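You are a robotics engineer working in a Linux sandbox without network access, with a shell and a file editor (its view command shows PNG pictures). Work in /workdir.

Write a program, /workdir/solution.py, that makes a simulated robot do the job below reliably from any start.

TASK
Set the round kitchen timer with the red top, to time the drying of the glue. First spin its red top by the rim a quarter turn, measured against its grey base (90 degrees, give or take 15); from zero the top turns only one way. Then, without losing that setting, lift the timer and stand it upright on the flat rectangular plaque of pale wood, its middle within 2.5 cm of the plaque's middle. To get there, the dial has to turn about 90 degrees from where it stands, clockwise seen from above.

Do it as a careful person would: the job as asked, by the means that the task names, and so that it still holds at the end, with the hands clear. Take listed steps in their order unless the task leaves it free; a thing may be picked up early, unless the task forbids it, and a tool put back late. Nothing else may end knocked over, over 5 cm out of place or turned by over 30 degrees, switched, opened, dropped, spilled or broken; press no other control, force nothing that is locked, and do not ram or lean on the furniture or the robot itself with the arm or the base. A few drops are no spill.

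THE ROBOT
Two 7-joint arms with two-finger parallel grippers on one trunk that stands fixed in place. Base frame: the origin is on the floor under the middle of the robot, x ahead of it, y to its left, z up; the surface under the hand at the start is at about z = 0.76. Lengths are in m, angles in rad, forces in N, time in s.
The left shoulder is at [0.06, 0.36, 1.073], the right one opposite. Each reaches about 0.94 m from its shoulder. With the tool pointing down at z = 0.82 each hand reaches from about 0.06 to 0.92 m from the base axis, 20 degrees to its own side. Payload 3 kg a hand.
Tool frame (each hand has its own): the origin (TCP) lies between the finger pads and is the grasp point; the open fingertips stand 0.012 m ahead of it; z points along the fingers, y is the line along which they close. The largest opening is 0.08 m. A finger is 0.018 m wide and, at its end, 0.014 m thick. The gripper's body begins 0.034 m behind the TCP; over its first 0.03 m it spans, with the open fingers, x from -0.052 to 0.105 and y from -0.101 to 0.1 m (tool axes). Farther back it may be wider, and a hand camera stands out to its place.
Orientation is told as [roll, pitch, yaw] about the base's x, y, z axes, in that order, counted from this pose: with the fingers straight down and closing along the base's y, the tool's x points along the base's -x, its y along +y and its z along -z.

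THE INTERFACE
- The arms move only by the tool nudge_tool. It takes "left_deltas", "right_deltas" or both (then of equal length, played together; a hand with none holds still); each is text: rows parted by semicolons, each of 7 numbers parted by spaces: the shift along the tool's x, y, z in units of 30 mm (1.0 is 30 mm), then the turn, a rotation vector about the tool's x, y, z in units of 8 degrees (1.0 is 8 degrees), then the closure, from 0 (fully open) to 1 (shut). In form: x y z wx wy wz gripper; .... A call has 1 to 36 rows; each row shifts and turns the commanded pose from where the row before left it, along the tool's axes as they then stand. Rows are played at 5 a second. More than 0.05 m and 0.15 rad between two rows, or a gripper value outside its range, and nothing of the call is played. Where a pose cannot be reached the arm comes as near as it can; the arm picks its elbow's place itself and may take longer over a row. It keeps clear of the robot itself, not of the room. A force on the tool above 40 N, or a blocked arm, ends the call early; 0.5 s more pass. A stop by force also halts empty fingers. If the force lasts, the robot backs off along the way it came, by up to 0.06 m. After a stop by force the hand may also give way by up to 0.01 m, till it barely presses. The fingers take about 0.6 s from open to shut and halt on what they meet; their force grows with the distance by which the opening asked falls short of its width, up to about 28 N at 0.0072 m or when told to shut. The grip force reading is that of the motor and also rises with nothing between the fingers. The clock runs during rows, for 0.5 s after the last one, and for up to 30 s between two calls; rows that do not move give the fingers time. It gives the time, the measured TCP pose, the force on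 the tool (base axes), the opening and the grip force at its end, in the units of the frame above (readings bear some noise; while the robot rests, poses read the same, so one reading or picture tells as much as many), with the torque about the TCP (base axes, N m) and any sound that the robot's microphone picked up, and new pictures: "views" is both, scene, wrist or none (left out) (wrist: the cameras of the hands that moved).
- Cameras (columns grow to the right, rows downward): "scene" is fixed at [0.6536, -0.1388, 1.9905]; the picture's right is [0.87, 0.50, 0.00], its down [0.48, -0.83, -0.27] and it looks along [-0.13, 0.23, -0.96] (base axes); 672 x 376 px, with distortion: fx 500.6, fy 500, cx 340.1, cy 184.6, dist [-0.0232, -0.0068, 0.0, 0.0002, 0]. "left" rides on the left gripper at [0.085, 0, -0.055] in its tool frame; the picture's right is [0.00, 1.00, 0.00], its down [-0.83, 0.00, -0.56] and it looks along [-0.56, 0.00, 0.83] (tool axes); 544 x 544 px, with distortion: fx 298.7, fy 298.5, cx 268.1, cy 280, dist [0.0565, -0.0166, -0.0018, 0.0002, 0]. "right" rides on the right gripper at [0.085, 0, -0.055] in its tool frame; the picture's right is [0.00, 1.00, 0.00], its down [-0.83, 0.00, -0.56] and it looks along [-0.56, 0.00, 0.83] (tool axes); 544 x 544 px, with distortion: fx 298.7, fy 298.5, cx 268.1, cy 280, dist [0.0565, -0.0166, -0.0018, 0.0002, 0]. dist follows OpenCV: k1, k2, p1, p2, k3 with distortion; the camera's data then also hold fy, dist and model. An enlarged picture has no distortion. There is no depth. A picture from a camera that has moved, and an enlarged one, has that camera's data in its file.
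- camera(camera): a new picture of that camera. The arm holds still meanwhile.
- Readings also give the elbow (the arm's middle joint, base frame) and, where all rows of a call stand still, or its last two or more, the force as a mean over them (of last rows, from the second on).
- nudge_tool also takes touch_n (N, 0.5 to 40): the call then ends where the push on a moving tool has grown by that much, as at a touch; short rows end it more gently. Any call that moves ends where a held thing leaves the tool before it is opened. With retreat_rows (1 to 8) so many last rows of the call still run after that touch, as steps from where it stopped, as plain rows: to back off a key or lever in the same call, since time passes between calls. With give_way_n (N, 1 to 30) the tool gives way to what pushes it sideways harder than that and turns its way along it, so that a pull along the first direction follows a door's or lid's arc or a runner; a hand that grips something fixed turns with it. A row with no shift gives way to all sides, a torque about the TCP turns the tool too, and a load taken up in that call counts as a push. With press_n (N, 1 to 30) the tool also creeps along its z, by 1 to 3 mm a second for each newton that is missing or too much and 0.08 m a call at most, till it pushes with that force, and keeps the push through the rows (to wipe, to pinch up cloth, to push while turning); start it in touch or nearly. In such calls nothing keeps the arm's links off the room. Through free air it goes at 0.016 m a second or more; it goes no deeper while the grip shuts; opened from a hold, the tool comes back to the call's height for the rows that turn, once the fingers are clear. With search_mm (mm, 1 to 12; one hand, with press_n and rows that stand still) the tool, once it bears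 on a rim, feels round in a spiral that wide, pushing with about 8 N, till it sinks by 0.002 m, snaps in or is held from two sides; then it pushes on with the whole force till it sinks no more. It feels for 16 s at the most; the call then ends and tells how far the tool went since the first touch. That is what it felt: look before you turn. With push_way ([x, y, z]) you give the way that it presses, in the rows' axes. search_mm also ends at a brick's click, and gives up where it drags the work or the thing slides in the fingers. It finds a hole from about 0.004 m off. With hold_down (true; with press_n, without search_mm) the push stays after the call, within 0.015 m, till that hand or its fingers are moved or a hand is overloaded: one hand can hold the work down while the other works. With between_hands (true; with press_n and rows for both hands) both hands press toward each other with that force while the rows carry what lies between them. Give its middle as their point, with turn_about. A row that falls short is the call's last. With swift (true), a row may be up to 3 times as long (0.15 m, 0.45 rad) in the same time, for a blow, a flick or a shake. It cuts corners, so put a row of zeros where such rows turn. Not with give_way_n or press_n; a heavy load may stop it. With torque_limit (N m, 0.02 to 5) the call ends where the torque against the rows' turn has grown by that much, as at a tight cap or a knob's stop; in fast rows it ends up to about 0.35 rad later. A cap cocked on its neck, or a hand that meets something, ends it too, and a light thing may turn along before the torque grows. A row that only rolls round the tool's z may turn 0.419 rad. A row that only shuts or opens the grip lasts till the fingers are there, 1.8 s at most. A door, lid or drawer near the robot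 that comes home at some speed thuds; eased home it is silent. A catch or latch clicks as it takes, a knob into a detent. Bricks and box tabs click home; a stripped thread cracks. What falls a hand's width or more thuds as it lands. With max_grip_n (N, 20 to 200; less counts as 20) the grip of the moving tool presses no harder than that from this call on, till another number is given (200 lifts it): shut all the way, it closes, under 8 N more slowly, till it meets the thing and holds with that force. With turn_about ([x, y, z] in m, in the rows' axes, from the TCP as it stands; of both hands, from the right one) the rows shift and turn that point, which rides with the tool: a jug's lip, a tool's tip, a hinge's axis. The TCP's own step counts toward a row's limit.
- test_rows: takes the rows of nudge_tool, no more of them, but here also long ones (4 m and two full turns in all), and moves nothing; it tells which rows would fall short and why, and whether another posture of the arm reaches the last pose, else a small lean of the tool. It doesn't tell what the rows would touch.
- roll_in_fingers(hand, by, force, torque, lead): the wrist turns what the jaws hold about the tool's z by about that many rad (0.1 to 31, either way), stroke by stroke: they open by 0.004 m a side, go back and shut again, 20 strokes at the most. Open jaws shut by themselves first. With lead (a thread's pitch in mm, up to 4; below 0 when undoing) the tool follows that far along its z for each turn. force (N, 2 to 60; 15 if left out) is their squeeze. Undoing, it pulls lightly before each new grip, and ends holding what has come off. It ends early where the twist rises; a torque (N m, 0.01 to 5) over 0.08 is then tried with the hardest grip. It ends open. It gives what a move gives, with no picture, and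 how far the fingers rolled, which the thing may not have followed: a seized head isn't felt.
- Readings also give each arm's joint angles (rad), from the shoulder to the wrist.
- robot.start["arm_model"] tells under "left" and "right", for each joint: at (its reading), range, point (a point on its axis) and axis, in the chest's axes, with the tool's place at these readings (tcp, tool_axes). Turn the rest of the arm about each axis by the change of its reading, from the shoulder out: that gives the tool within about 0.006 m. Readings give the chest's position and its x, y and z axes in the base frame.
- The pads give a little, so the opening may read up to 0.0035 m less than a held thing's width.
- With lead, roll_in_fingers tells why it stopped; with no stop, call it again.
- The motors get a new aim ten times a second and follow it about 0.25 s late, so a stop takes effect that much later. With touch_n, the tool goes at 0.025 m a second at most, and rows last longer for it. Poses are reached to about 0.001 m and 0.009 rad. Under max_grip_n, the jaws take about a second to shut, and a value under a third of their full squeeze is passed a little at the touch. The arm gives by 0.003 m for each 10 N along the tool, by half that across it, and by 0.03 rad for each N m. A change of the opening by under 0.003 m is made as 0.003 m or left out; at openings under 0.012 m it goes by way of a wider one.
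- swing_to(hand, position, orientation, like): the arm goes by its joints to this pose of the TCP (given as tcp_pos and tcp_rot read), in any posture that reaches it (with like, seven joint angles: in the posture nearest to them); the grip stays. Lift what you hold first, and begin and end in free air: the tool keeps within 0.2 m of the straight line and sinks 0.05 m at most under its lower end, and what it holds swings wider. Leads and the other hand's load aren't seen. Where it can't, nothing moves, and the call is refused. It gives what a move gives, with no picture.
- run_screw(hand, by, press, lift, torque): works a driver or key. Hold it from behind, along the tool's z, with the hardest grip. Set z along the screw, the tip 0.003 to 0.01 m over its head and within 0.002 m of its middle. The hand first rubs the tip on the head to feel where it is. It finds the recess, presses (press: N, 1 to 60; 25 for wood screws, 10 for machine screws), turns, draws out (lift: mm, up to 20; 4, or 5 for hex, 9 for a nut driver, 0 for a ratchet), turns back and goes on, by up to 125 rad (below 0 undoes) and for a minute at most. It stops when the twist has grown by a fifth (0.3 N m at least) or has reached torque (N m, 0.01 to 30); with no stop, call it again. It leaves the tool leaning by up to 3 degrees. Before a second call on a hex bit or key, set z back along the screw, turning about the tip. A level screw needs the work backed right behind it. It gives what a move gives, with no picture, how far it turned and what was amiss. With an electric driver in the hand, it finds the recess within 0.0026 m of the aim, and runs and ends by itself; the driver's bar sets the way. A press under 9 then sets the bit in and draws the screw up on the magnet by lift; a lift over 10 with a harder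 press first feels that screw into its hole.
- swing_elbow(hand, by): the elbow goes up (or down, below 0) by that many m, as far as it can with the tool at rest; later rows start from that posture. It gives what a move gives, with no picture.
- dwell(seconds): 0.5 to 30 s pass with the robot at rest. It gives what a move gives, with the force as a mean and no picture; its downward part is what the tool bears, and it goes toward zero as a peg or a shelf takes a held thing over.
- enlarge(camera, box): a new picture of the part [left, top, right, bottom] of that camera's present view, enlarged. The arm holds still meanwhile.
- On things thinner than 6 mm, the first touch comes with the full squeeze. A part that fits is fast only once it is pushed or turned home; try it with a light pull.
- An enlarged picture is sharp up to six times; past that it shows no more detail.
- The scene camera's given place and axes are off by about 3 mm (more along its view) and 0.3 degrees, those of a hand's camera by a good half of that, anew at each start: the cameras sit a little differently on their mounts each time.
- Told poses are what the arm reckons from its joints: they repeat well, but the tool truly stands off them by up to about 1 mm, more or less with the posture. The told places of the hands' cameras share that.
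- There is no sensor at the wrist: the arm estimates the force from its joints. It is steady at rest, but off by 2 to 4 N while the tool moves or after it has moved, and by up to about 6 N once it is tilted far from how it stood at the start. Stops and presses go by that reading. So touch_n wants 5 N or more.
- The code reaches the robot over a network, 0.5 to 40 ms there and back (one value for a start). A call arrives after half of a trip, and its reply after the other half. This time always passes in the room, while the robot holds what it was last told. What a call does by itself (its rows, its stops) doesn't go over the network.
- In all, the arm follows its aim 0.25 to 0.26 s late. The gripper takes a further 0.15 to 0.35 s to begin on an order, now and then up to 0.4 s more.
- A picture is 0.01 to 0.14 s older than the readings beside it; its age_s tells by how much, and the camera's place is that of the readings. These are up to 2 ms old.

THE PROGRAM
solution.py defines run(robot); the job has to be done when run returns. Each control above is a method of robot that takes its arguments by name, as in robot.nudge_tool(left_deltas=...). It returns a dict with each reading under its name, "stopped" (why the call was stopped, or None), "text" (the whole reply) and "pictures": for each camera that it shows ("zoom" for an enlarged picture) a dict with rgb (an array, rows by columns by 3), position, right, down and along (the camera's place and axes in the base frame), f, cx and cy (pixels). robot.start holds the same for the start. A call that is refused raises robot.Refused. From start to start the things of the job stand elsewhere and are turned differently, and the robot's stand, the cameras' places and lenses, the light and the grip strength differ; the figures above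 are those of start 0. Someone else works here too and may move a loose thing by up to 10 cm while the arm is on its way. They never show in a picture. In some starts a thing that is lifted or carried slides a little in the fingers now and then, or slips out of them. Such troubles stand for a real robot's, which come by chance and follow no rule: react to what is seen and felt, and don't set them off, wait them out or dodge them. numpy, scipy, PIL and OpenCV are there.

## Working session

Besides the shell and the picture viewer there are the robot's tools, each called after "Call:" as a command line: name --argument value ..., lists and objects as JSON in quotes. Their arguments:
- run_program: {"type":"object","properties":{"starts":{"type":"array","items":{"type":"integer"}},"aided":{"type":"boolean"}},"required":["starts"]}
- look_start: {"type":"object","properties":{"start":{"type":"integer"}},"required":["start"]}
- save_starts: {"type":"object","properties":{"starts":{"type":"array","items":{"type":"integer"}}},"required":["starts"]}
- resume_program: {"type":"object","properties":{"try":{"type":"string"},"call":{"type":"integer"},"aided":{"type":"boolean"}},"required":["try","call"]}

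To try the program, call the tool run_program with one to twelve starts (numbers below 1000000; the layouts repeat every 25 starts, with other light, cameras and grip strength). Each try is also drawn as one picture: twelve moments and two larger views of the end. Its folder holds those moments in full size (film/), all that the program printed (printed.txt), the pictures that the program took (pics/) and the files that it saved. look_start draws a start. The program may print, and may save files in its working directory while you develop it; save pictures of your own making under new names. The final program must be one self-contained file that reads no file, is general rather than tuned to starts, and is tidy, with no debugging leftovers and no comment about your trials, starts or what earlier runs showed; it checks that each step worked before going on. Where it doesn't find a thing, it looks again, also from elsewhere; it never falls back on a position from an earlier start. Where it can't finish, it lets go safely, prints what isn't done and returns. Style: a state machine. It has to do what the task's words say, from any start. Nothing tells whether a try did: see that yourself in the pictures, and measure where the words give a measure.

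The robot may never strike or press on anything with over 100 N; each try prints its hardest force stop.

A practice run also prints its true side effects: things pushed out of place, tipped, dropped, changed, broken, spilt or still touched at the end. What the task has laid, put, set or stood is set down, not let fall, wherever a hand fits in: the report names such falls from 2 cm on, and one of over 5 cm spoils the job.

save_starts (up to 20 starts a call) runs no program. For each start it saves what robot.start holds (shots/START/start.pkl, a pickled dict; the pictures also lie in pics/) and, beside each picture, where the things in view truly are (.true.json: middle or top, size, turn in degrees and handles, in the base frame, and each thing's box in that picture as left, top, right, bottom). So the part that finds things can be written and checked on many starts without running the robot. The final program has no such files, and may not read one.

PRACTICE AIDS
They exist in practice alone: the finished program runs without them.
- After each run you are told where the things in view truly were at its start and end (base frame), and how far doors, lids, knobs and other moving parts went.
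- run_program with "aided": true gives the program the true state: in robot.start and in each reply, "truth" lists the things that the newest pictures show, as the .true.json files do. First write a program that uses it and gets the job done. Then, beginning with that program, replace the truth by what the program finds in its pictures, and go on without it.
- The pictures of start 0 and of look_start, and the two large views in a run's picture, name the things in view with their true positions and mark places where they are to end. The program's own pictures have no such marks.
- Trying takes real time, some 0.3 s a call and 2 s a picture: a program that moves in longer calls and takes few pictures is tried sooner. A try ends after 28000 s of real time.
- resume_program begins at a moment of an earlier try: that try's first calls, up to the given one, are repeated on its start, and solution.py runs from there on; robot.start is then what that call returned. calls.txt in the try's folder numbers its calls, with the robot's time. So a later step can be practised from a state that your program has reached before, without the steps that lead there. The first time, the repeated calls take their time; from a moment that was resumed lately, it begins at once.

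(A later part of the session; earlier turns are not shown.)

View /workdir/pics/sheet0.png

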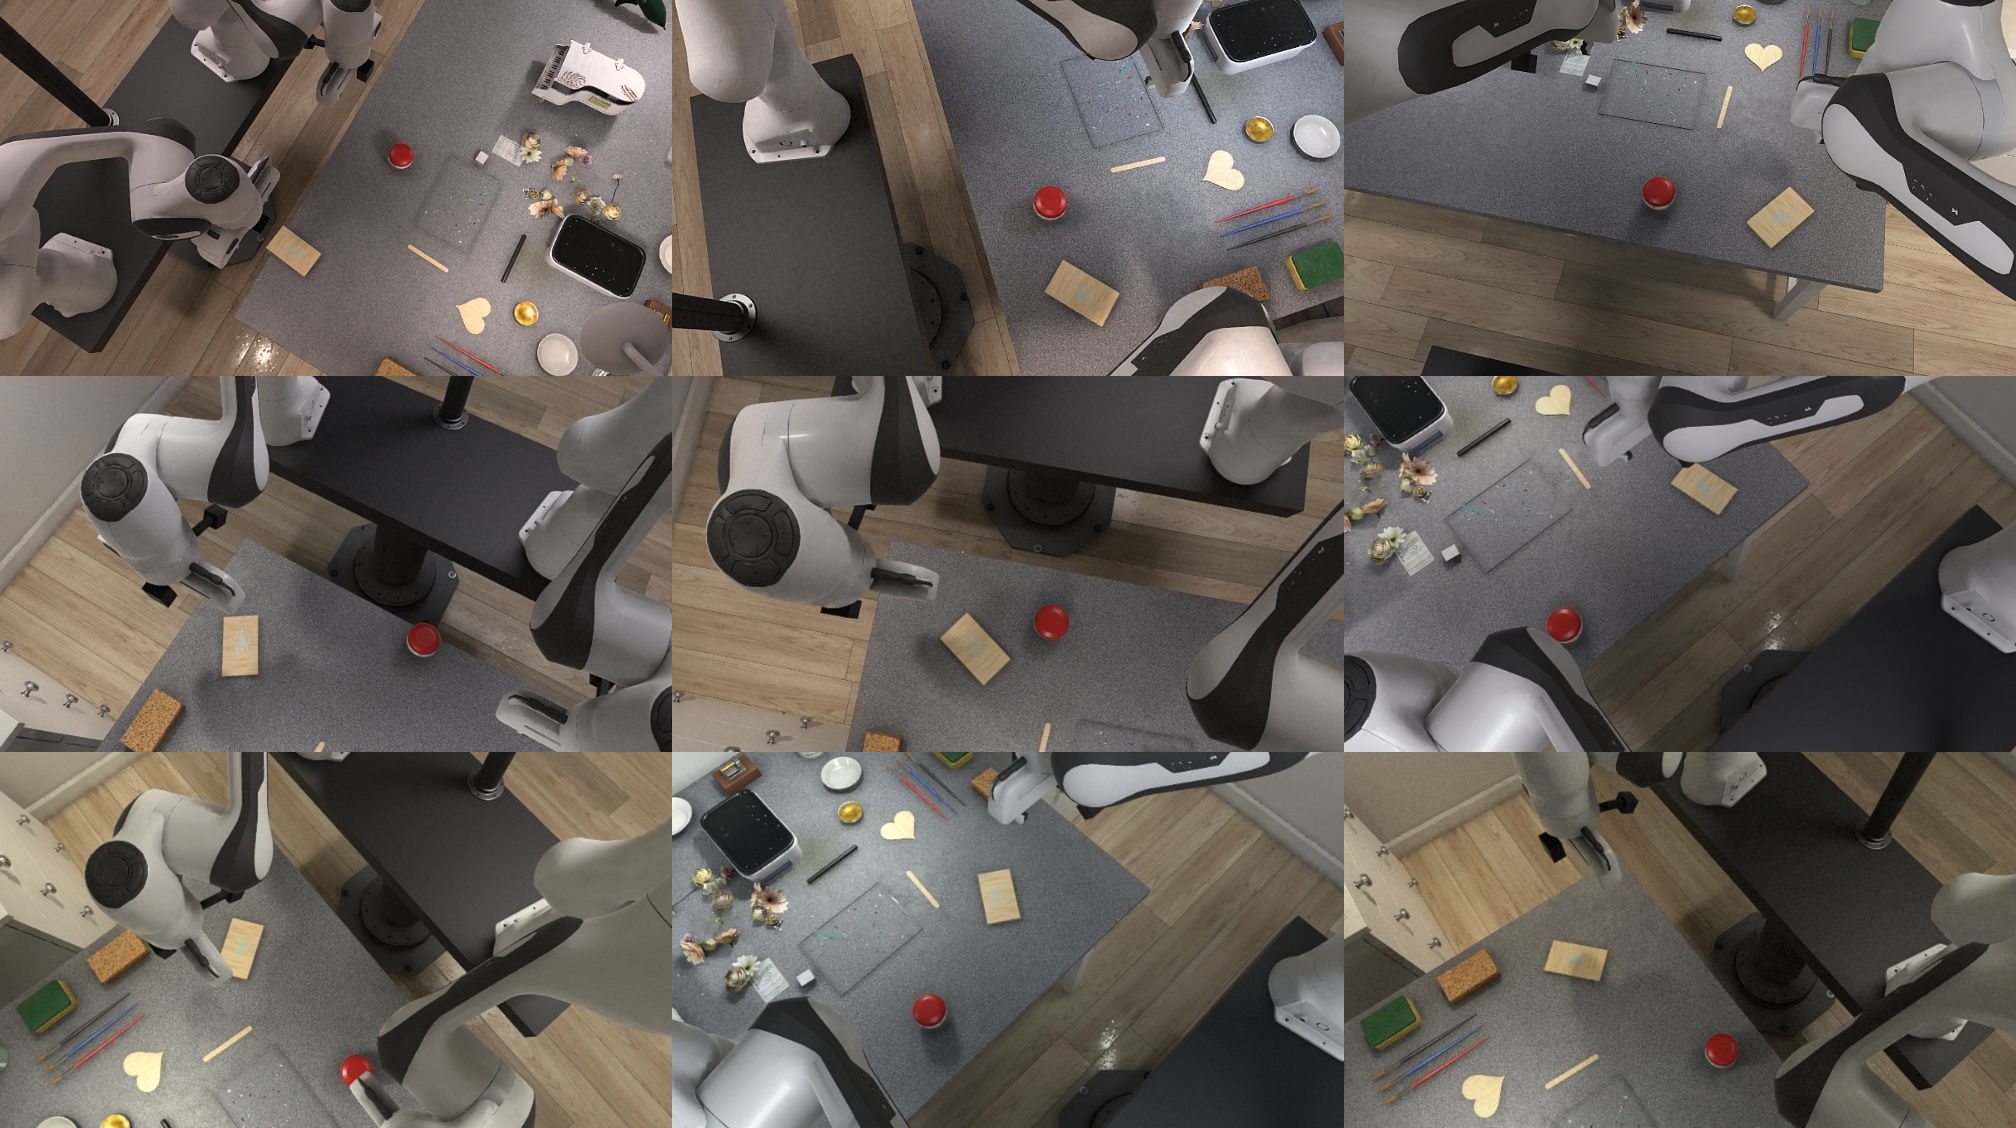

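```bash
cd /workdir; cat > lib.py <<'E'
import numpy as np, cv2
from scipy.spatial.transform import Rotation as Rot
R0=np.diag([-1.,1.,-1.])
def tool_R(rpy): return Rot.from_euler('xyz',rpy).as_matrix()@R0
def rpy_of(R): return Rot.from_matrix(R@R0.T).as_euler('xyz')
def project(pic,P):
    P=np.atleast_2d(P)-pic['position']
    z=P@pic['along']; x=P@pic['right']/z; y=P@pic['down']/z
    d=pic.get('dist')
    if d is not None:
        k1,k2,p1,p2,k3=d; r2=x*x+y*y; s=1+k1*r2+k2*r2**2+k3*r2**3
        x,y=x*s+2*p1*x*y+p2*(r2+2*x*x), y*s+p1*(r2+2*y*y)+2*p2*x*y
    return np.stack([pic['f']*x+pic['cx'],pic.get('fy',pic['f'])*y+pic['cy']],-1)
class Arm:
    def __init__(s,robot,hand):
        s.r=robot;s.h=hand;s.last=robot.start;s.g=0
        s.p=np.array(robot.start[hand+'_tcp_pos']);s.R=tool_R(robot.start[hand+'_tcp_rot'])
    def rows(s,p,R,g=None,step=0.04,rstep=0.12,n=None):
        g=s.g if g is None else g
        rv=Rot.from_matrix(s.R.T@R).as_rotvec()
        n=n or max(1,int(np.ceil(max(np.linalg.norm(p-s.p)/step,np.linalg.norm(rv)/rstep))))
        out=[];Rc=s.R
        for i in range(n):
            d=Rc.T@(p-s.p)/n
            out.append(' '.join('%.5f'%v for v in [*(d/0.03),*(rv/n/np.radians(8)),g]))
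            Rc=Rc@Rot.from_rotvec(rv/n).as_matrix()
        return out
    def go(s,p,R=None,g=None,step=0.04,rstep=0.12,n=None,hold=0,**kw):
        p=np.array(p,float);R=s.R if R is None else R
        rows=s.rows(p,R,g,step,rstep,n)
        if g is not None:s.g=g
        rows+=['0 0 0 0 0 0 %.4f'%s.g]*hold
        while rows:
            o=s.r.nudge_tool(**{s.h+'_deltas':';'.join(rows[:36])},**kw);rows=rows[36:]
            if o['stopped']:break
        s.last=o
        s.p=np.array(o[s.h+'_tcp_pos']);s.R=tool_R(o[s.h+'_tcp_rot'])
        print(s.h,'t%.1f'%o['time'],'err',np.round(s.p-p,4),'p',s.p,o[s.h+'_tcp_rot'],'F',o[s.h+'_contact_force'],'T',o[s.h+'_wrist_torque'],'gap',o[s.h+'_finger_gap'],o[s.h+'_gripper_force'],o['stopped'])
        return o
def truth(o,name):
    tr=o['truth']
    return [t for t in (tr['things'] if isinstance(tr,dict) else tr) if t['name']==name][0]
E
cat > mk.sh <<'E'
#!/bin/bash
cat lib.py $1 > solution.py
E
chmod +x mk.sh
cat > e1.py <<'E'
def run(robot):
    print(robot.start['truth'])
    c=np.array(truth(robot.start,'kitchen timer')['centre'])
    A=Arm(robot,'left')
    def zoom():
        o=robot.camera(camera='left');pic=o['pictures']['left']
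        uv=project(pic,c+[0,0,0.015])[0];d=np.linalg.norm(c-pic['position']);h=300*0.05/d
        z=robot.enlarge(camera='left',box=[int(uv[0]-h),int(uv[1]-h),int(uv[0]+h),int(uv[1]+h)])
        print({k:(v if k!='rgb' else v.shape) for k,v in z['pictures']['zoom'].items()})
        print(z['text'])
    A.go([c[0]-0.05,c[1],0.88],tool_R([0,0,0]));zoom()
    print(A.last['text'])
    A.go([c[0],c[1],0.86]);zoom()
    A.go([c[0]-0.12,c[1],0.81]);zoom()
    A.go([c[0]-0.12,c[1],0.86])
    A.go([c[0],c[1]+0.1,0.85],tool_R([0,0,-1.57]));zoom()
    A.go([c[0],c[1]-0.1,0.85],tool_R([0,0,1.57]));zoom()
E
./mk.sh e1.py
```

```text
(no output)
```

Call:
run_program --starts '[0]' --aided true

```text
start 0: the program crashed; ended at 4 s after 9 calls; force stops 0; side effects: none; picture: runs/003_start0/film.png
truly, at the start (base frame, m): dial middle [0.581, 0.292, 0.808], turned to 0.0 degrees (shut 0.0, open 355.0); kitchen timer middle [0.581, 0.292, 0.777], turned -124.0 degrees; wooden plaque middle [0.465, -0.042, 0.764], turned 173.0 degrees; glass mixing mat middle [0.763, 0.268, 0.762], turned -90.0 degrees; low spacer block middle [0.763, 0.401, 0.768], turned -97.0 degrees
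truly, at the end (base frame, m): dial middle [0.581, 0.292, 0.808], turned to 0.0 degrees (shut 0.0, open 355.0); kitchen timer middle [0.581, 0.292, 0.777], turned -124.0 degrees; wooden plaque middle [0.465, -0.042, 0.764], turned 173.0 degrees; glass mixing mat middle [0.763, 0.268, 0.762], turned -90.0 degrees; low spacer block middle [0.763, 0.401, 0.768], turned -97.0 degrees; wooden craft stick middle [0.76, 0.105, 0.761], turned -4.0 degrees; vintage label card middle [0.82, 0.462, 0.76], turned -91.0 degrees; white daisy middle [0.867, 0.475, 0.769], turned -90.0 degrees; coral ranunculus middle [0.856, 0.505, 0.777], turned -90.0 degrees; sprig of pearl buds middle [0.9, 0.374, 0.765], turned -90.0 degrees
truly, parts that move: dial turns from 0 (shut) to 355 (open) degrees: 0 at the start, 0 to 0 on the way, 0 at the end
 1.0, 0.9] T [-0.25, -0.11, -0.02] gap 0.0801 0.1 None
{'position': array([0.4452, 0.2921, 0.9356]), 'right': array([2.6e-03, 1.0e+00, 1.0e-04]), 'down': array([ 0.8306, -0.0022,  0.5569]), 'along': array([ 0.5569, -0.0013, -0.8306]), 'f': 1132.2, 'cx': 272.4, 'cy': 83.7, 'age_s': 0.049, 'rgb': (544, 544, 3)}
3.79 times; it has an f, cx and cy of its own
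time: 1.6
left_tcp_pos: [0.5306, 0.2916, 0.88]
left_tcp_rot: [0.0, 0.007, -0.004]
left_contact_force: [-2.6, 1.0, 0.9]
left_wrist_torque: [-0.25, -0.11, -0.02]
left_finger_gap: 0.0801
left_gripper_force: 0.1
left_joint angles: [0.01, 0.129, 0.129, 2.478, -0.031, 0.543, 0.164]
left_elbow: [0.1819, 0.3482, 1.376]
right_tcp_pos: [0.4057, -0.0586, 1.062]
right_tcp_rot: [0.0, 0.0, 0.0]
right_contact_force: [0.0, -0.1, 0.4]
right_wrist_torque: [-0.04, 0.02, -0.07]
right_finger_gap: 0.0801
right_gripper_force: 0.1
right_joint angles: [0.541, -0.258, 0.168, 2.375, 0.051, 1.021, 0.677]
right_elbow: [0.051, -0.3492, 1.3988]
left joints allow a turn about the tool's z of: [3.84, -1.92]
chest position: [-0.0003, -0.0002, 1.0731]
chest axes: [[1.0, -0.0001, 0.0003], [0.0001, 1.0, 0.0001], [-0.0003, -0.0001, 1.0]]
left t2.7 err [0.0008 0.0002 0.0001] p [0.5818 0.2922 0.8601] [0.0, 0.005, -0.004] F [-2.2, -0.7, 1.3] T [0.08, -0.14, 0.02] gap 0.0801 0.1 None
{'position': array([0.4961, 0.293 , 0.9159]), 'right': array([ 2.6e-03,  1.0e+00, -4.0e-04]), 'down': array([ 0.83  , -0.0019,  0.5578]), 'along': array([ 0.5578, -0.0017, -0.83  ]), 'f': 887.0, 'cx': 278.1, 'cy': 265.7, 'age_s': 0.047, 'rgb': (544, 544, 3)}
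2.97 times; it has an f, cx and cy of its own
left t4.2 err [ 0.0003  0.0001 -0.0002] p [0.4613 0.2921 0.8098] [0.0, -0.002, 0.0] F [0.5, 0.7, 1.4] T [-0.05, 0.07, -0.01] gap 0.0801 0.1 None
Traceback (most recent call last):
  File "solution.py", line 56, in run
    A.go([c[0]-0.12,c[1],0.81]);zoom()
                                ~~~~^^
  File "solution.py", line 50, in zoom
    z=robot.enlarge(camera='left',box=[int(uv[0]-h),int(uv[1]-h),int(uv[0]+h),int(uv[1]+h)])
Refused: 569 is not a number from 0 to 544
```

```bash
cd /workdir; ls -R runs/003_start0; cat runs/003_start0/printed.txt | head -20; cat runs/003_start0/calls.txt
cat > sheet.py <<'E'
import sys
from PIL import Image, ImageDraw
def sheet(files,out,cols=3,size=None,label=True):
    ims=[Image.open(f).convert('RGB') for f in files]
    if size: ims=[i.resize((size,int(size*i.height/i.width))) for i in ims]
    w=max(i.width for i in ims);h=max(i.height for i in ims)
    W=Image.new('RGB',(w*min(cols,len(ims)),h*((len(ims)+cols-1)//cols)))
    for k,i in enumerate(ims):
        if label: ImageDraw.Draw(i).text((3,3),files[k][-34:],fill=(255,255,0))
        W.paste(i,(w*(k%cols),h*(k//cols)))
    W.save(out)
if __name__=='__main__':
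    sheet(sys.argv[4:],sys.argv[1],int(sys.argv[2]),int(sys.argv[3]) or None)
E
python3 sheet.py pics/a.png 3 0 $(ls runs/003_start0/pics/*.png | grep -v 000_)
```

```text
runs/003_start0:
calls.txt
film
film.png
pics
printed.txt
solution.py

runs/003_start0/film:
00_0s.png
01_0s.png
02_0s.png
03_0s.png
04_0s.png
05_0s.png
06_4s.png
07_4s.png
08_4s.png
09_4s.png
10_4s.png
11_4s.png

runs/003_start0/pics:
000_left.json
000_left.png
000_right.json
000_right.png
000_scene.json
000_scene.png
002_left.json
002_left.png
003_zoom.json
003_zoom.png
005_left.json
005_left.png
006_zoom.json
006_zoom.png
008_left.json
008_left.png
[{'name': 'dial', 'centre': [0.581, 0.292, 0.808], 'moves': 'turns', 'axis': [0.0, 0.0, -1.0], 'pivot': [0.581, 0.292, 0.799], 'now': 0.0, 'shut_open': [0.0, 355.0]}, {'name': 'kitchen timer', 'centre': [0.581, 0.292, 0.777], 'size': [0.062, 0.062, 0.034], 'yaw': -124.0, 'tilt': 0, 'foot_top_z': [0.76, 0.794]}, {'name': 'wooden plaque', 'centre': [0.465, -0.042, 0.764], 'size': [0.12, 0.07, 0.009], 'yaw': 173.0, 'tilt': 0, 'foot_top_z': [0.76, 0.769]}, {'name': 'glass mixing mat', 'centre': [0.763, 0.268, 0.762], 'size': [0.21, 0.15, 0.004], 'yaw': -90.0, 'tilt': 0, 'foot_top_z': [0.76, 0.764]}, {'name': 'low spacer block', 'centre': [0.763, 0.401, 0.768], 'size': [0.028, 0.024, 0.016], 'yaw': -97.0, 'tilt': 0, 'foot_top_z': [0.76, 0.776]}]
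left t1.6 err [-0.0004 -0.0004  0.    ] p [0.5306 0.2916 0.88  ] [0.0, 0.007, -0.004] F [-2.6, 1.0, 0.9] T [-0.25, -0.11, -0.02] gap 0.0801 0.1 None
{'position': array([0.4452, 0.2921, 0.9356]), 'right': array([2.6e-03, 1.0e+00, 1.0e-04]), 'down': array([ 0.8306, -0.0022,  0.5569]), 'along': array([ 0.5569, -0.0013, -0.8306]), 'f': 1132.2, 'cx': 272.4, 'cy': 83.7, 'age_s': 0.049, 'rgb': (544, 544, 3)}
3.79 times; it has an f, cx and cy of its own
time: 1.6
left_tcp_pos: [0.5306, 0.2916, 0.88]
left_tcp_rot: [0.0, 0.007, -0.004]
left_contact_force: [-2.6, 1.0, 0.9]
left_wrist_torque: [-0.25, -0.11, -0.02]
left_finger_gap: 0.0801
left_gripper_force: 0.1
left_joint angles: [0.01, 0.129, 0.129, 2.478, -0.031, 0.543, 0.164]
left_elbow: [0.1819, 0.3482, 1.376]
right_tcp_pos: [0.4057, -0.0586, 1.062]
right_tcp_rot: [0.0, 0.0, 0.0]
right_contact_force: [0.0, -0.1, 0.4]
right_wrist_torque: [-0.04, 0.02, -0.07]
right_finger_gap: 0.0801
right_gripper_force: 0.1
right_joint angles: [0.541, -0.258, 0.168, 2.375, 0.051, 1.021, 0.677]
1 1.6 s nudge_tool
2 1.6 s camera
3 1.6 s enlarge
4 2.7 s nudge_tool
5 2.7 s camera
6 2.7 s enlarge
7 4.2 s nudge_tool
8 4.2 s camera
```

View /workdir/pics/a.png

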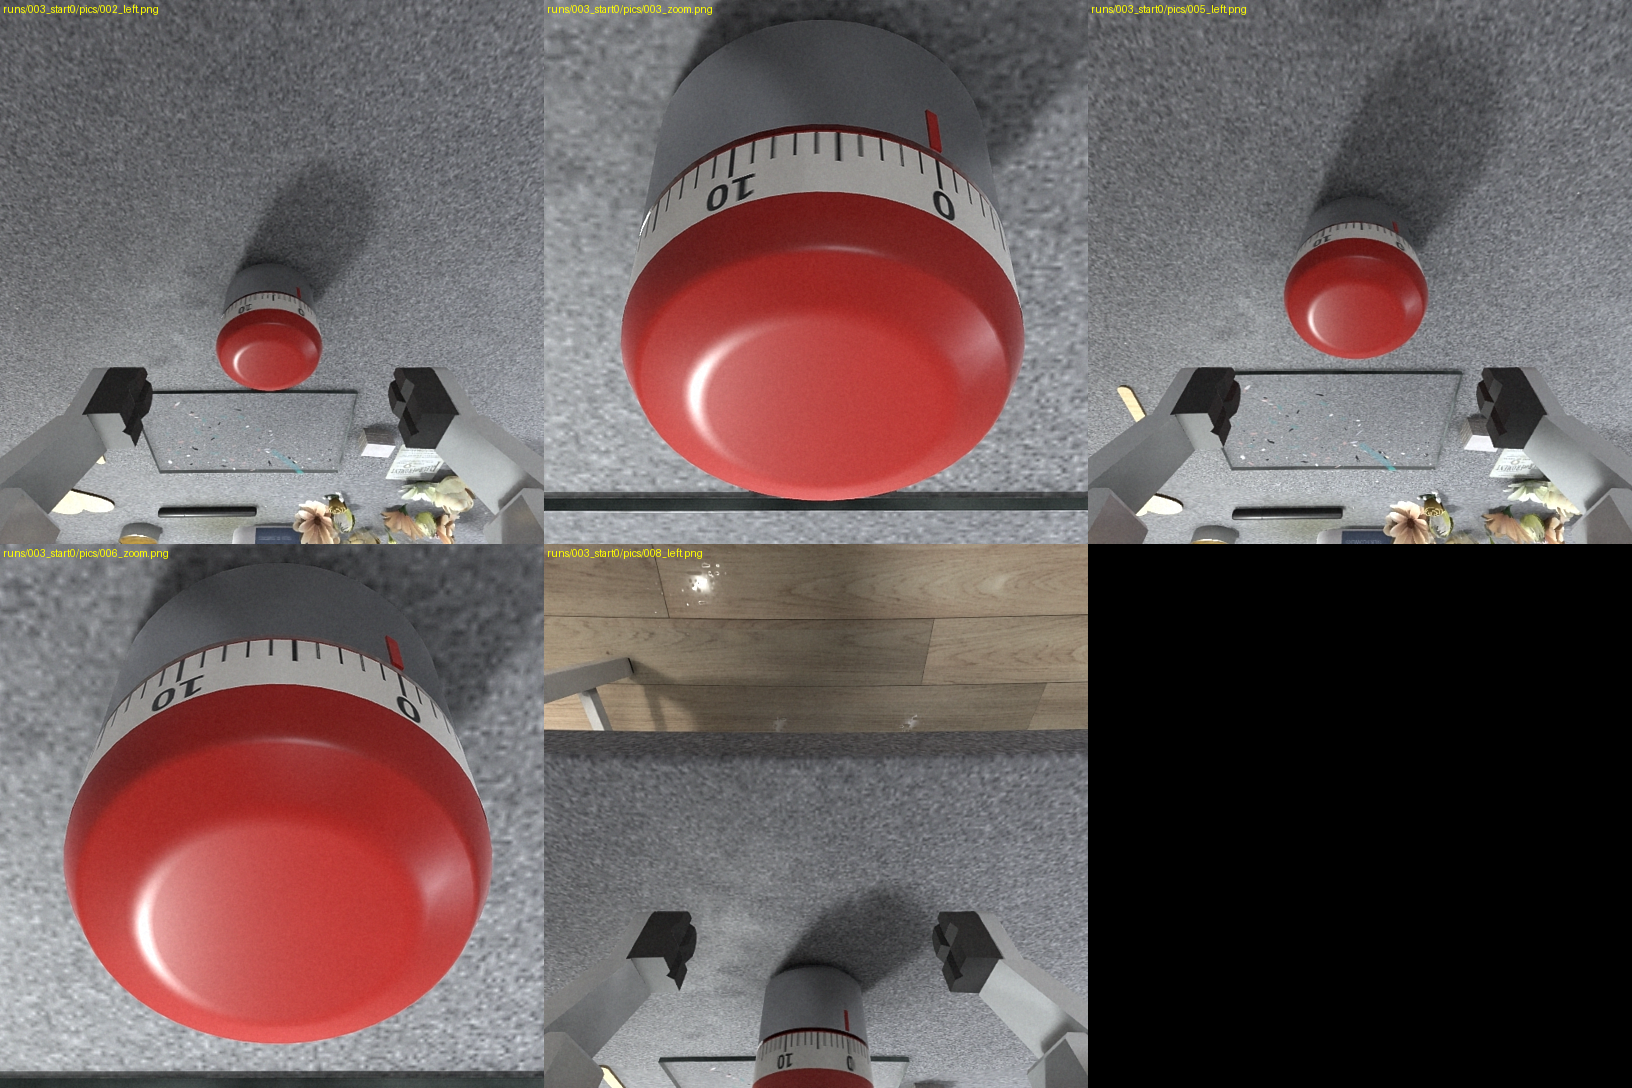

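```bash
cd /workdir; cat >> lib.py <<'E'
def zoom(robot,cam,c,half=0.05):
    o=robot.camera(camera=cam);pic=o['pictures'][cam]
    uv=project(pic,c)[0];d=np.linalg.norm(c-pic['position']);h=pic['f']*half/d
    H,W=pic['rgb'].shape[:2]
    return robot.enlarge(camera=cam,box=[int(max(0,uv[0]-h)),int(max(0,uv[1]-h)),int(min(W,uv[0]+h)),int(min(H,uv[1]+h))])
def show(o):
    print('   truth',[(t['name'],t['centre'],t.get('yaw'),t.get('now'),t.get('tilt')) for t in o.get('truth',[]) if t['name'] in('dial','kitchen timer','wooden plaque')])
E
cat > e1.py <<'E'
def run(robot):
    c=np.array(truth(robot.start,'kitchen timer')['centre'])
    A=Arm(robot,'left')
    def Z(): zoom(robot,'left',c+[0,0,0.015])
    A.go([c[0]-0.05,c[1],0.9],tool_R([0,0,0]))
    A.go([c[0]-0.12,c[1],0.86],tool_R([0,-0.5,0]));Z()
    A.go([c[0]-0.12,c[1],0.83],tool_R([0,-0.9,0]));Z()
    A.go([c[0]-0.12,c[1],0.9],tool_R([0,0,0]))
    A.go([c[0],c[1],0.87])
    A.go([c[0],c[1],0.812],step=0.02);Z()
    o=A.go(A.p,g=1,hold=3,max_grip_n=25,views='both');show(o);print(o['text'])
    for k in range(3):
        o=A.go(A.p,tool_R([0,0,-np.radians(30*(k+1))]),rstep=0.1,hold=2,views='both');show(o)
    o=A.go(A.p,g=0,hold=3,views='both');show(o)
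    A.go([c[0],c[1],0.88]);Z()
    o=robot.dwell(seconds=30);print(o['text']);show(robot.camera(camera='left'))
E
./mk.sh e1.py
```

```text
(no output)
```

Call:
run_program --starts '[0]' --aided true

```text
start 0: the program ran to its end; ended at 55 s after 22 calls; force stops 0; side effects: timer was dragged, not carried; picture: runs/004_start0/film.png
truly, at the start (base frame, m): dial middle [0.581, 0.292, 0.808], turned to 0.0 degrees (shut 0.0, open 355.0); kitchen timer middle [0.581, 0.292, 0.777], turned -124.0 degrees; wooden plaque middle [0.465, -0.042, 0.764], turned 173.0 degrees; glass mixing mat middle [0.763, 0.268, 0.762], turned -90.0 degrees; low spacer block middle [0.763, 0.401, 0.768], turned -97.0 degrees
truly, at the end (base frame, m): dial middle [0.637, 0.332, 0.808], turned to 0.0 degrees (shut 0.0, open 355.0); kitchen timer middle [0.637, 0.332, 0.777], turned -120.0 degrees; wooden plaque middle [0.465, -0.042, 0.764], turned 173.0 degrees; glass mixing mat middle [0.763, 0.268, 0.762], turned -90.0 degrees; low spacer block middle [0.763, 0.401, 0.768], turned -97.0 degrees; wooden craft stick middle [0.76, 0.105, 0.761], turned -4.0 degrees; vintage label card middle [0.82, 0.462, 0.76], turned -91.0 degrees; sprig of pearl buds middle [0.9, 0.374, 0.765], turned -90.0 degrees; white daisy middle [0.867, 0.475, 0.769], turned -90.0 degrees; coral ranunculus middle [0.856, 0.505, 0.777], turned -90.0 degrees; rolled paper rose middle [0.919, 0.381, 0.768], turned -90.0 degrees; black fine-liner pen middle [0.943, 0.215, 0.765], turned -180.0 degrees; peach daisy middle [0.946, 0.354, 0.784], turned -90.0 degrees; white rosebud middle [0.946, 0.392, 0.774], turned -90.0 degrees; pen cap middle [0.944, 0.16, 0.765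], turned -180.0 degrees; peach daisy middle [0.948, 0.468, 0.777], turned -90.0 degrees
truly, parts that move: dial turns from 0 (shut) to 355 (open) degrees: 0 at the start, 0 to 0 on the way, 0 at the end
1]
chest axes: [[1.0, 0.0, 0.0], [0.0, 1.0, 0.0], [0.0, 0.0, 1.0]]
left t17.4 err [ 0.     -0.0003 -0.0003] p [0.5812 0.2921 0.8114] [0.001, 0.002, -0.523] F [-1.2, 1.0, 0.3] T [-0.19, -0.04, 0.2] gap 0.0 21.8 None
   truth [('dial', [0.633, 0.33, 0.808], None, 0.0, None), ('kitchen timer', [0.633, 0.33, 0.777], -124.0, None, 0), ('wooden plaque', [0.465, -0.042, 0.764], 173.0, None, 0)]
left t19.5 err [0.0002 0.     0.0001] p [0.5814 0.2921 0.8115] [0.0, 0.0, -1.049] F [-0.4, 0.3, -0.2] T [-0.14, 0.11, 0.19] gap 0.0 21.6 None
   truth [('dial', [0.633, 0.33, 0.808], None, 0.0, None), ('kitchen timer', [0.633, 0.33, 0.777], -124.0, None, 0), ('wooden plaque', [0.465, -0.042, 0.764], 173.0, None, 0)]
left t21.7 err [-0.0002  0.0002  0.0003] p [0.5812 0.2923 0.8118] [0.002, -0.002, -1.572] F [-1.9, -0.6, 0.0] T [-0.01, -0.2, 0.06] gap 0.0 21.8 None
   truth [('dial', [0.633, 0.33, 0.808], None, 0.0, None), ('kitchen timer', [0.633, 0.33, 0.777], -124.0, None, 0), ('wooden plaque', [0.465, -0.042, 0.764], 173.0, None, 0)]
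left t23.6 err [ 0.     -0.0002  0.    ] p [0.5812 0.2921 0.8118] [0.002, -0.002, -1.572] F [-1.8, -1.1, 0.0] T [-0.02, -0.2, 0.05] gap 0.0801 0.0 None
   truth [('dial', [0.637, 0.332, 0.808], None, -0.0, None), ('kitchen timer', [0.637, 0.332, 0.777], -119.0, None, 0), ('wooden plaque', [0.465, -0.042, 0.764], 173.0, None, 0)]
left t24.6 err [-0.0002 -0.0001 -0.0002] p [0.5808 0.2919 0.8798] [0.002, -0.002, -1.571] F [0.3, 2.9, 0.6] T [-0.29, -0.06, -0.03] gap 0.0801 0.0 None
time: 55.1
left_tcp_pos: [0.5809, 0.2921, 0.8796]
left_tcp_rot: [0.002, -0.002, -1.572]
left_contact_force: [0.0, 2.9, 0.9]
left_mean force: [0.05, 2.88, 0.89]
left_wrist_torque: [-0.29, -0.11, -0.04]
left_finger_gap: 0.0801
left_gripper_force: 0.2
left_joint angles: [1.389, 0.784, -1.278, 2.234, 1.004, 0.93, -2.103]
left_elbow: [0.181, 0.138, 1.2801]
right_tcp_pos: [0.406, -0.0585, 1.0618]
right_tcp_rot: [0.0, 0.0, 0.0]
right_contact_force: [1.2, -0.3, 0.2]
right_mean force: [1.18, -0.16, 0.13]
right_wrist_torque: [0.07, 0.09, -0.02]
right_finger_gap: 0.0801
right_gripper_force: 0.1
right_joint angles: [0.541, -0.257, 0.168, 2.375, 0.051, 1.021, 0.677]
right_elbow: [0.051, -0.3488, 1.3991]
chest position: [-0.0, -0.0001, 1.0731]
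chest axes: [[1.0, 0.0, 0.0], [0.0, 1.0, 0.0], [0.0, 0.0, 1.0]]
   truth [('dial', [0.637, 0.332, 0.808], None, 0.0, None), ('kitchen timer', [0.637, 0.332, 0.777], -120.0, None, 0), ('wooden plaque', [0.465, -0.042, 0.764], 173.0, None, 0)]
```

```bash
cd /workdir; grep -E "^left t|truth" runs/004_start0/printed.txt; cat runs/004_start0/calls.txt;  python3 sheet.py pics/a.png 4 450 $(ls runs/004_start0/pics/*.png | grep -v 000_|head -12)
```

```text
left t1.5 err [-0.0003  0.0002  0.0002] p [0.5307 0.2922 0.9002] [0.0, 0.005, -0.004] F [-2.4, 1.1, 0.9] T [-0.24, -0.1, -0.05] gap 0.0801 0.0 None
left t5.7 err [ 0.0002 -0.0001 -0.001 ] p [0.4612 0.2919 0.859 ] [0.002, -0.513, 0.005] F [0.0, 1.1, 1.5] T [-0.23, 0.1, -0.11] gap 0.0801 0.1 None
left t7.2 err [ 0.0002 -0.0003  0.0009] p [0.4612 0.2917 0.8309] [-0.005, -0.894, 0.002] F [-0.4, -1.5, -1.1] T [0.0, -0.01, 0.1] gap 0.0801 0.0 None
left t9.4 err [ 0.0001 -0.0004  0.    ] p [0.4611 0.2916 0.9   ] [0.004, -0.002, 0.002] F [-0.8, 0.8, -0.6] T [-0.19, 0.04, 0.04] gap 0.0801 0.0 None
left t10.7 err [-0.0004 -0.0006 -0.0004] p [0.5806 0.2914 0.8696] [0.002, 0.0, 0.0] F [-2.1, 0.8, -0.2] T [-0.11, 0.04, -0.01] gap 0.0801 0.0 None
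left t11.8 err [ 0.0001  0.0008 -0.0004] p [0.5811 0.2928 0.8116] [0.002, 0.002, 0.002] F [-1.4, -0.3, -2.1] T [-0.04, -0.04, 0.05] gap 0.0801 0.1 None
left t15.2 err [ 0.0001 -0.0004  0.0001] p [0.5812 0.2924 0.8117] [0.002, 0.0, 0.002] F [-2.4, 0.4, -2.3] T [-0.1, -0.07, -0.01] gap 0.0 21.7 None
   truth [('dial', [0.633, 0.33, 0.808], None, 0.0, None), ('kitchen timer', [0.633, 0.33, 0.777], -124.0, None, 0), ('wooden plaque', [0.465, -0.042, 0.764], 173.0, None, 0)]
left t17.4 err [ 0.     -0.0003 -0.0003] p [0.5812 0.2921 0.8114] [0.001, 0.002, -0.523] F [-1.2, 1.0, 0.3] T [-0.19, -0.04, 0.2] gap 0.0 21.8 None
   truth [('dial', [0.633, 0.33, 0.808], None, 0.0, None), ('kitchen timer', [0.633, 0.33, 0.777], -124.0, None, 0), ('wooden plaque', [0.465, -0.042, 0.764], 173.0, None, 0)]
left t19.5 err [0.0002 0.     0.0001] p [0.5814 0.2921 0.8115] [0.0, 0.0, -1.049] F [-0.4, 0.3, -0.2] T [-0.14, 0.11, 0.19] gap 0.0 21.6 None
   truth [('dial', [0.633, 0.33, 0.808], None, 0.0, None), ('kitchen timer', [0.633, 0.33, 0.777], -124.0, None, 0), ('wooden plaque', [0.465, -0.042, 0.764], 173.0, None, 0)]
left t21.7 err [-0.0002  0.0002  0.0003] p [0.5812 0.2923 0.8118] [0.002, -0.002, -1.572] F [-1.9, -0.6, 0.0] T [-0.01, -0.2, 0.06] gap 0.0 21.8 None
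   truth [('dial', [0.633, 0.33, 0.808], None, 0.0, None), ('kitchen timer', [0.633, 0.33, 0.777], -124.0, None, 0), ('wooden plaque', [0.465, -0.042, 0.764], 173.0, None, 0)]
left t23.6 err [ 0.     -0.0002  0.    ] p [0.5812 0.2921 0.8118] [0.002, -0.002, -1.572] F [-1.8, -1.1, 0.0] T [-0.02, -0.2, 0.05] gap 0.0801 0.0 None
   truth [('dial', [0.637, 0.332, 0.808], None, -0.0, None), ('kitchen timer', [0.637, 0.332, 0.777], -119.0, None, 0), ('wooden plaque', [0.465, -0.042, 0.764], 173.0, None, 0)]
left t24.6 err [-0.0002 -0.0001 -0.0002] p [0.5808 0.2919 0.8798] [0.002, -0.002, -1.571] F [0.3, 2.9, 0.6] T [-0.29, -0.06, -0.03] gap 0.0801 0.0 None
   truth [('dial', [0.637, 0.332, 0.808], None, 0.0, None), ('kitchen timer', [0.637, 0.332, 0.777], -120.0, None, 0), ('wooden plaque', [0.465, -0.042, 0.764], 173.0, None, 0)]
1 1.5 s nudge_tool
2 5.7 s nudge_tool
3 5.7 s camera
4 5.7 s enlarge
5 7.2 s nudge_tool
6 7.2 s camera
7 7.2 s enlarge
8 9.4 s nudge_tool
9 10.7 s nudge_tool
10 11.8 s nudge_tool
11 11.9 s camera
12 11.9 s enlarge
13 15.2 s nudge_tool
14 17.4 s nudge_tool
15 19.5 s nudge_tool
16 21.7 s nudge_tool
17 23.6 s nudge_tool
18 24.6 s nudge_tool
19 24.6 s camera
20 24.6 s enlarge
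21 55.1 s dwell
22 55.1 s camera
```

View /workdir/pics/a.png

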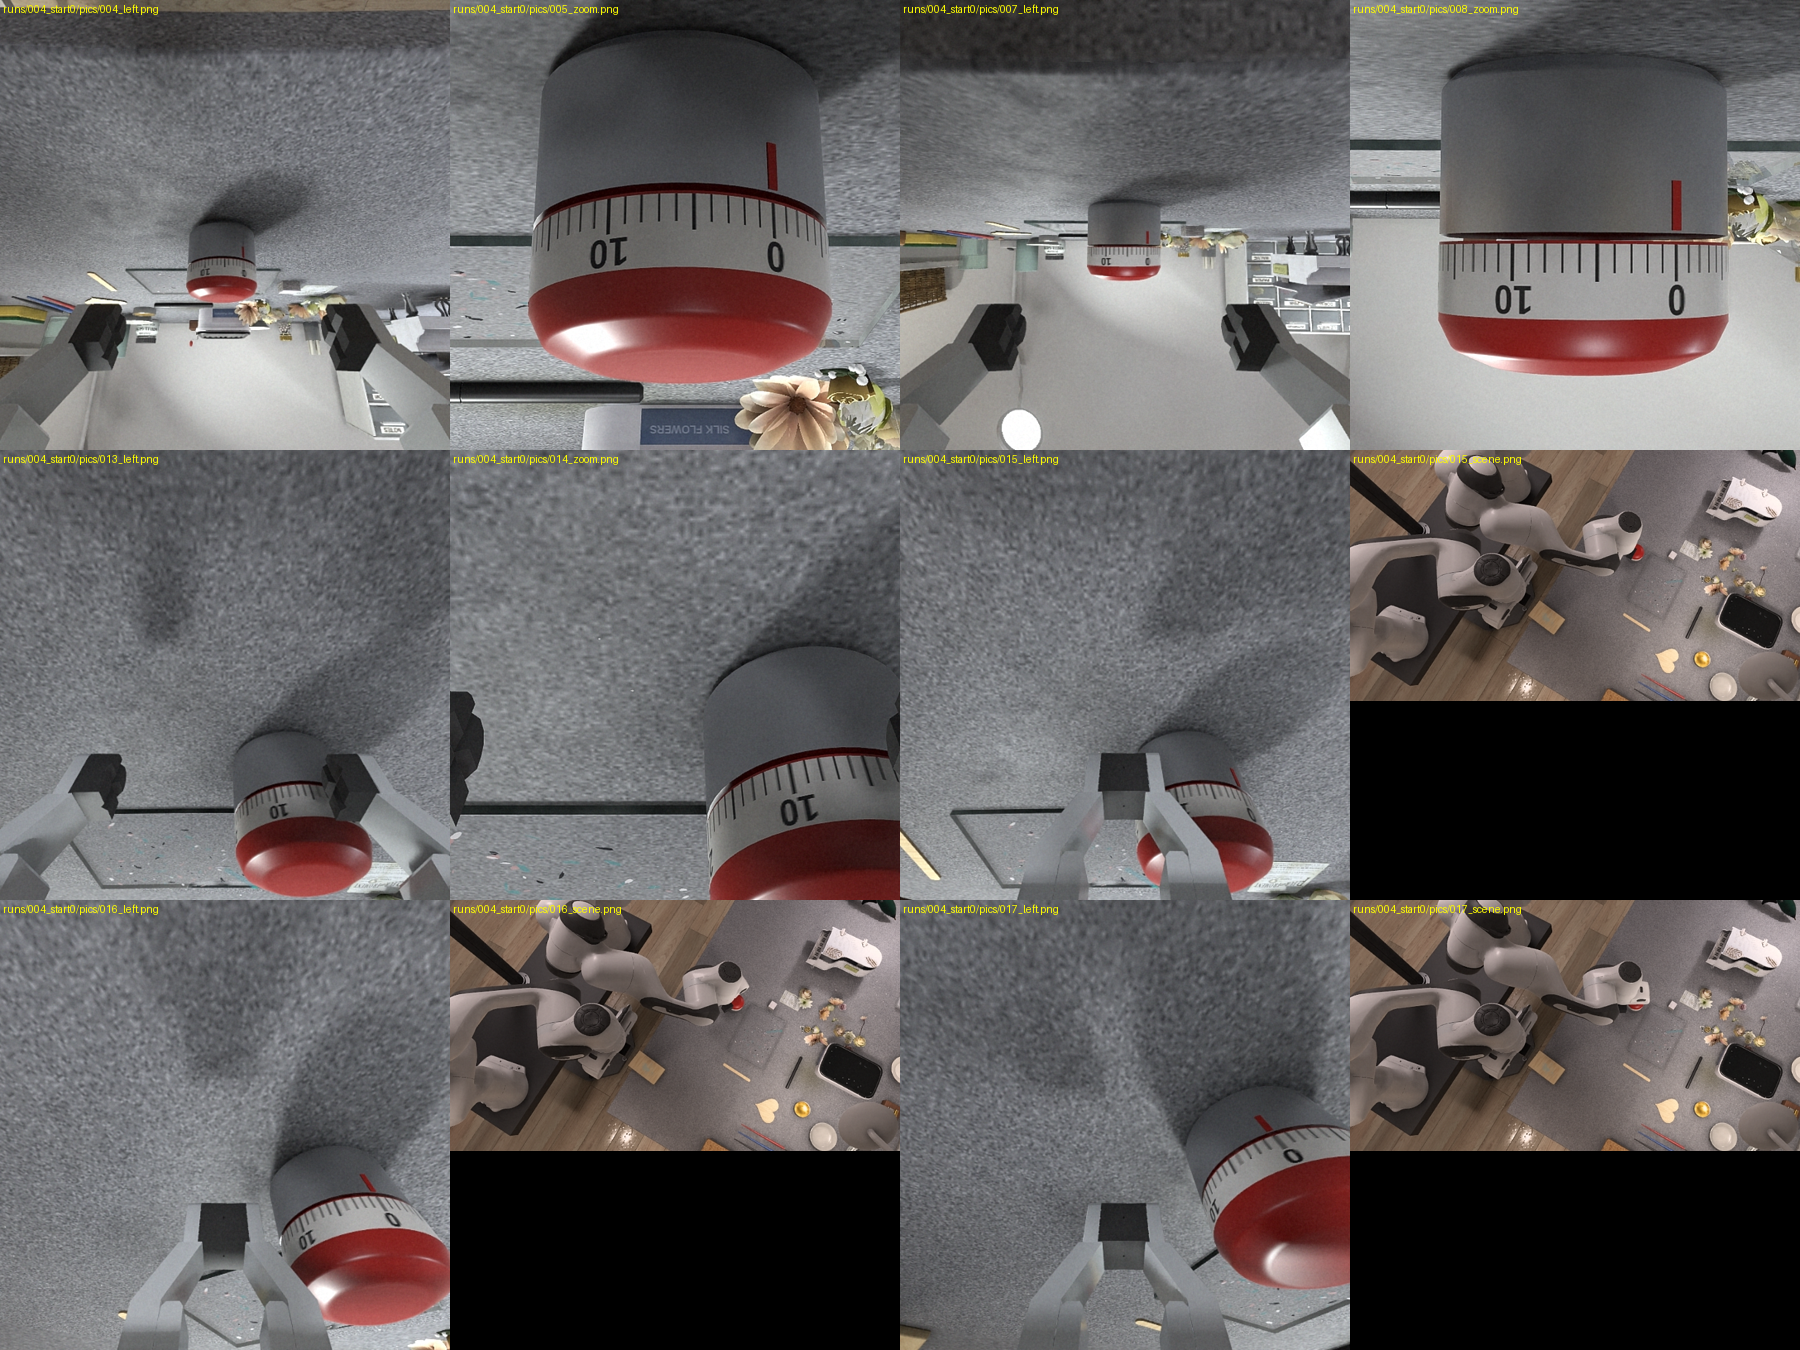

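```bash
cd /workdir; cat > e1.py <<'E'
def run(robot):
    c=np.array(truth(robot.start,'kitchen timer')['centre'])
    A=Arm(robot,'left')
    def Z(): zoom(robot,'left',c+[0,0,0.015])
    for z in (0.92,0.87,0.85,0.85):
        o=A.go([c[0],c[1],z],tool_R([0,0,0.3]),views='wrist');show(o)
        c=np.array(truth(o,'kitchen timer')['centre'])
    A.go([c[0],c[1],0.810],step=0.02);Z()
    o=A.go(A.p,g=1,hold=3,max_grip_n=25,views='wrist');show(o);print(o['text'])
    for k in range(3):
        o=A.go(A.p,tool_R([0,0,0.3-np.radians(30*(k+1))]),rstep=0.1,hold=2,views='wrist');show(o)
    o=A.go(A.p,g=0,hold=3,views='wrist');show(o)
    A.go([c[0],c[1],0.88]);Z()
    o=robot.dwell(seconds=30);show(robot.camera(camera='left'))
E
./mk.sh e1.py
```

```text
(no output)
```

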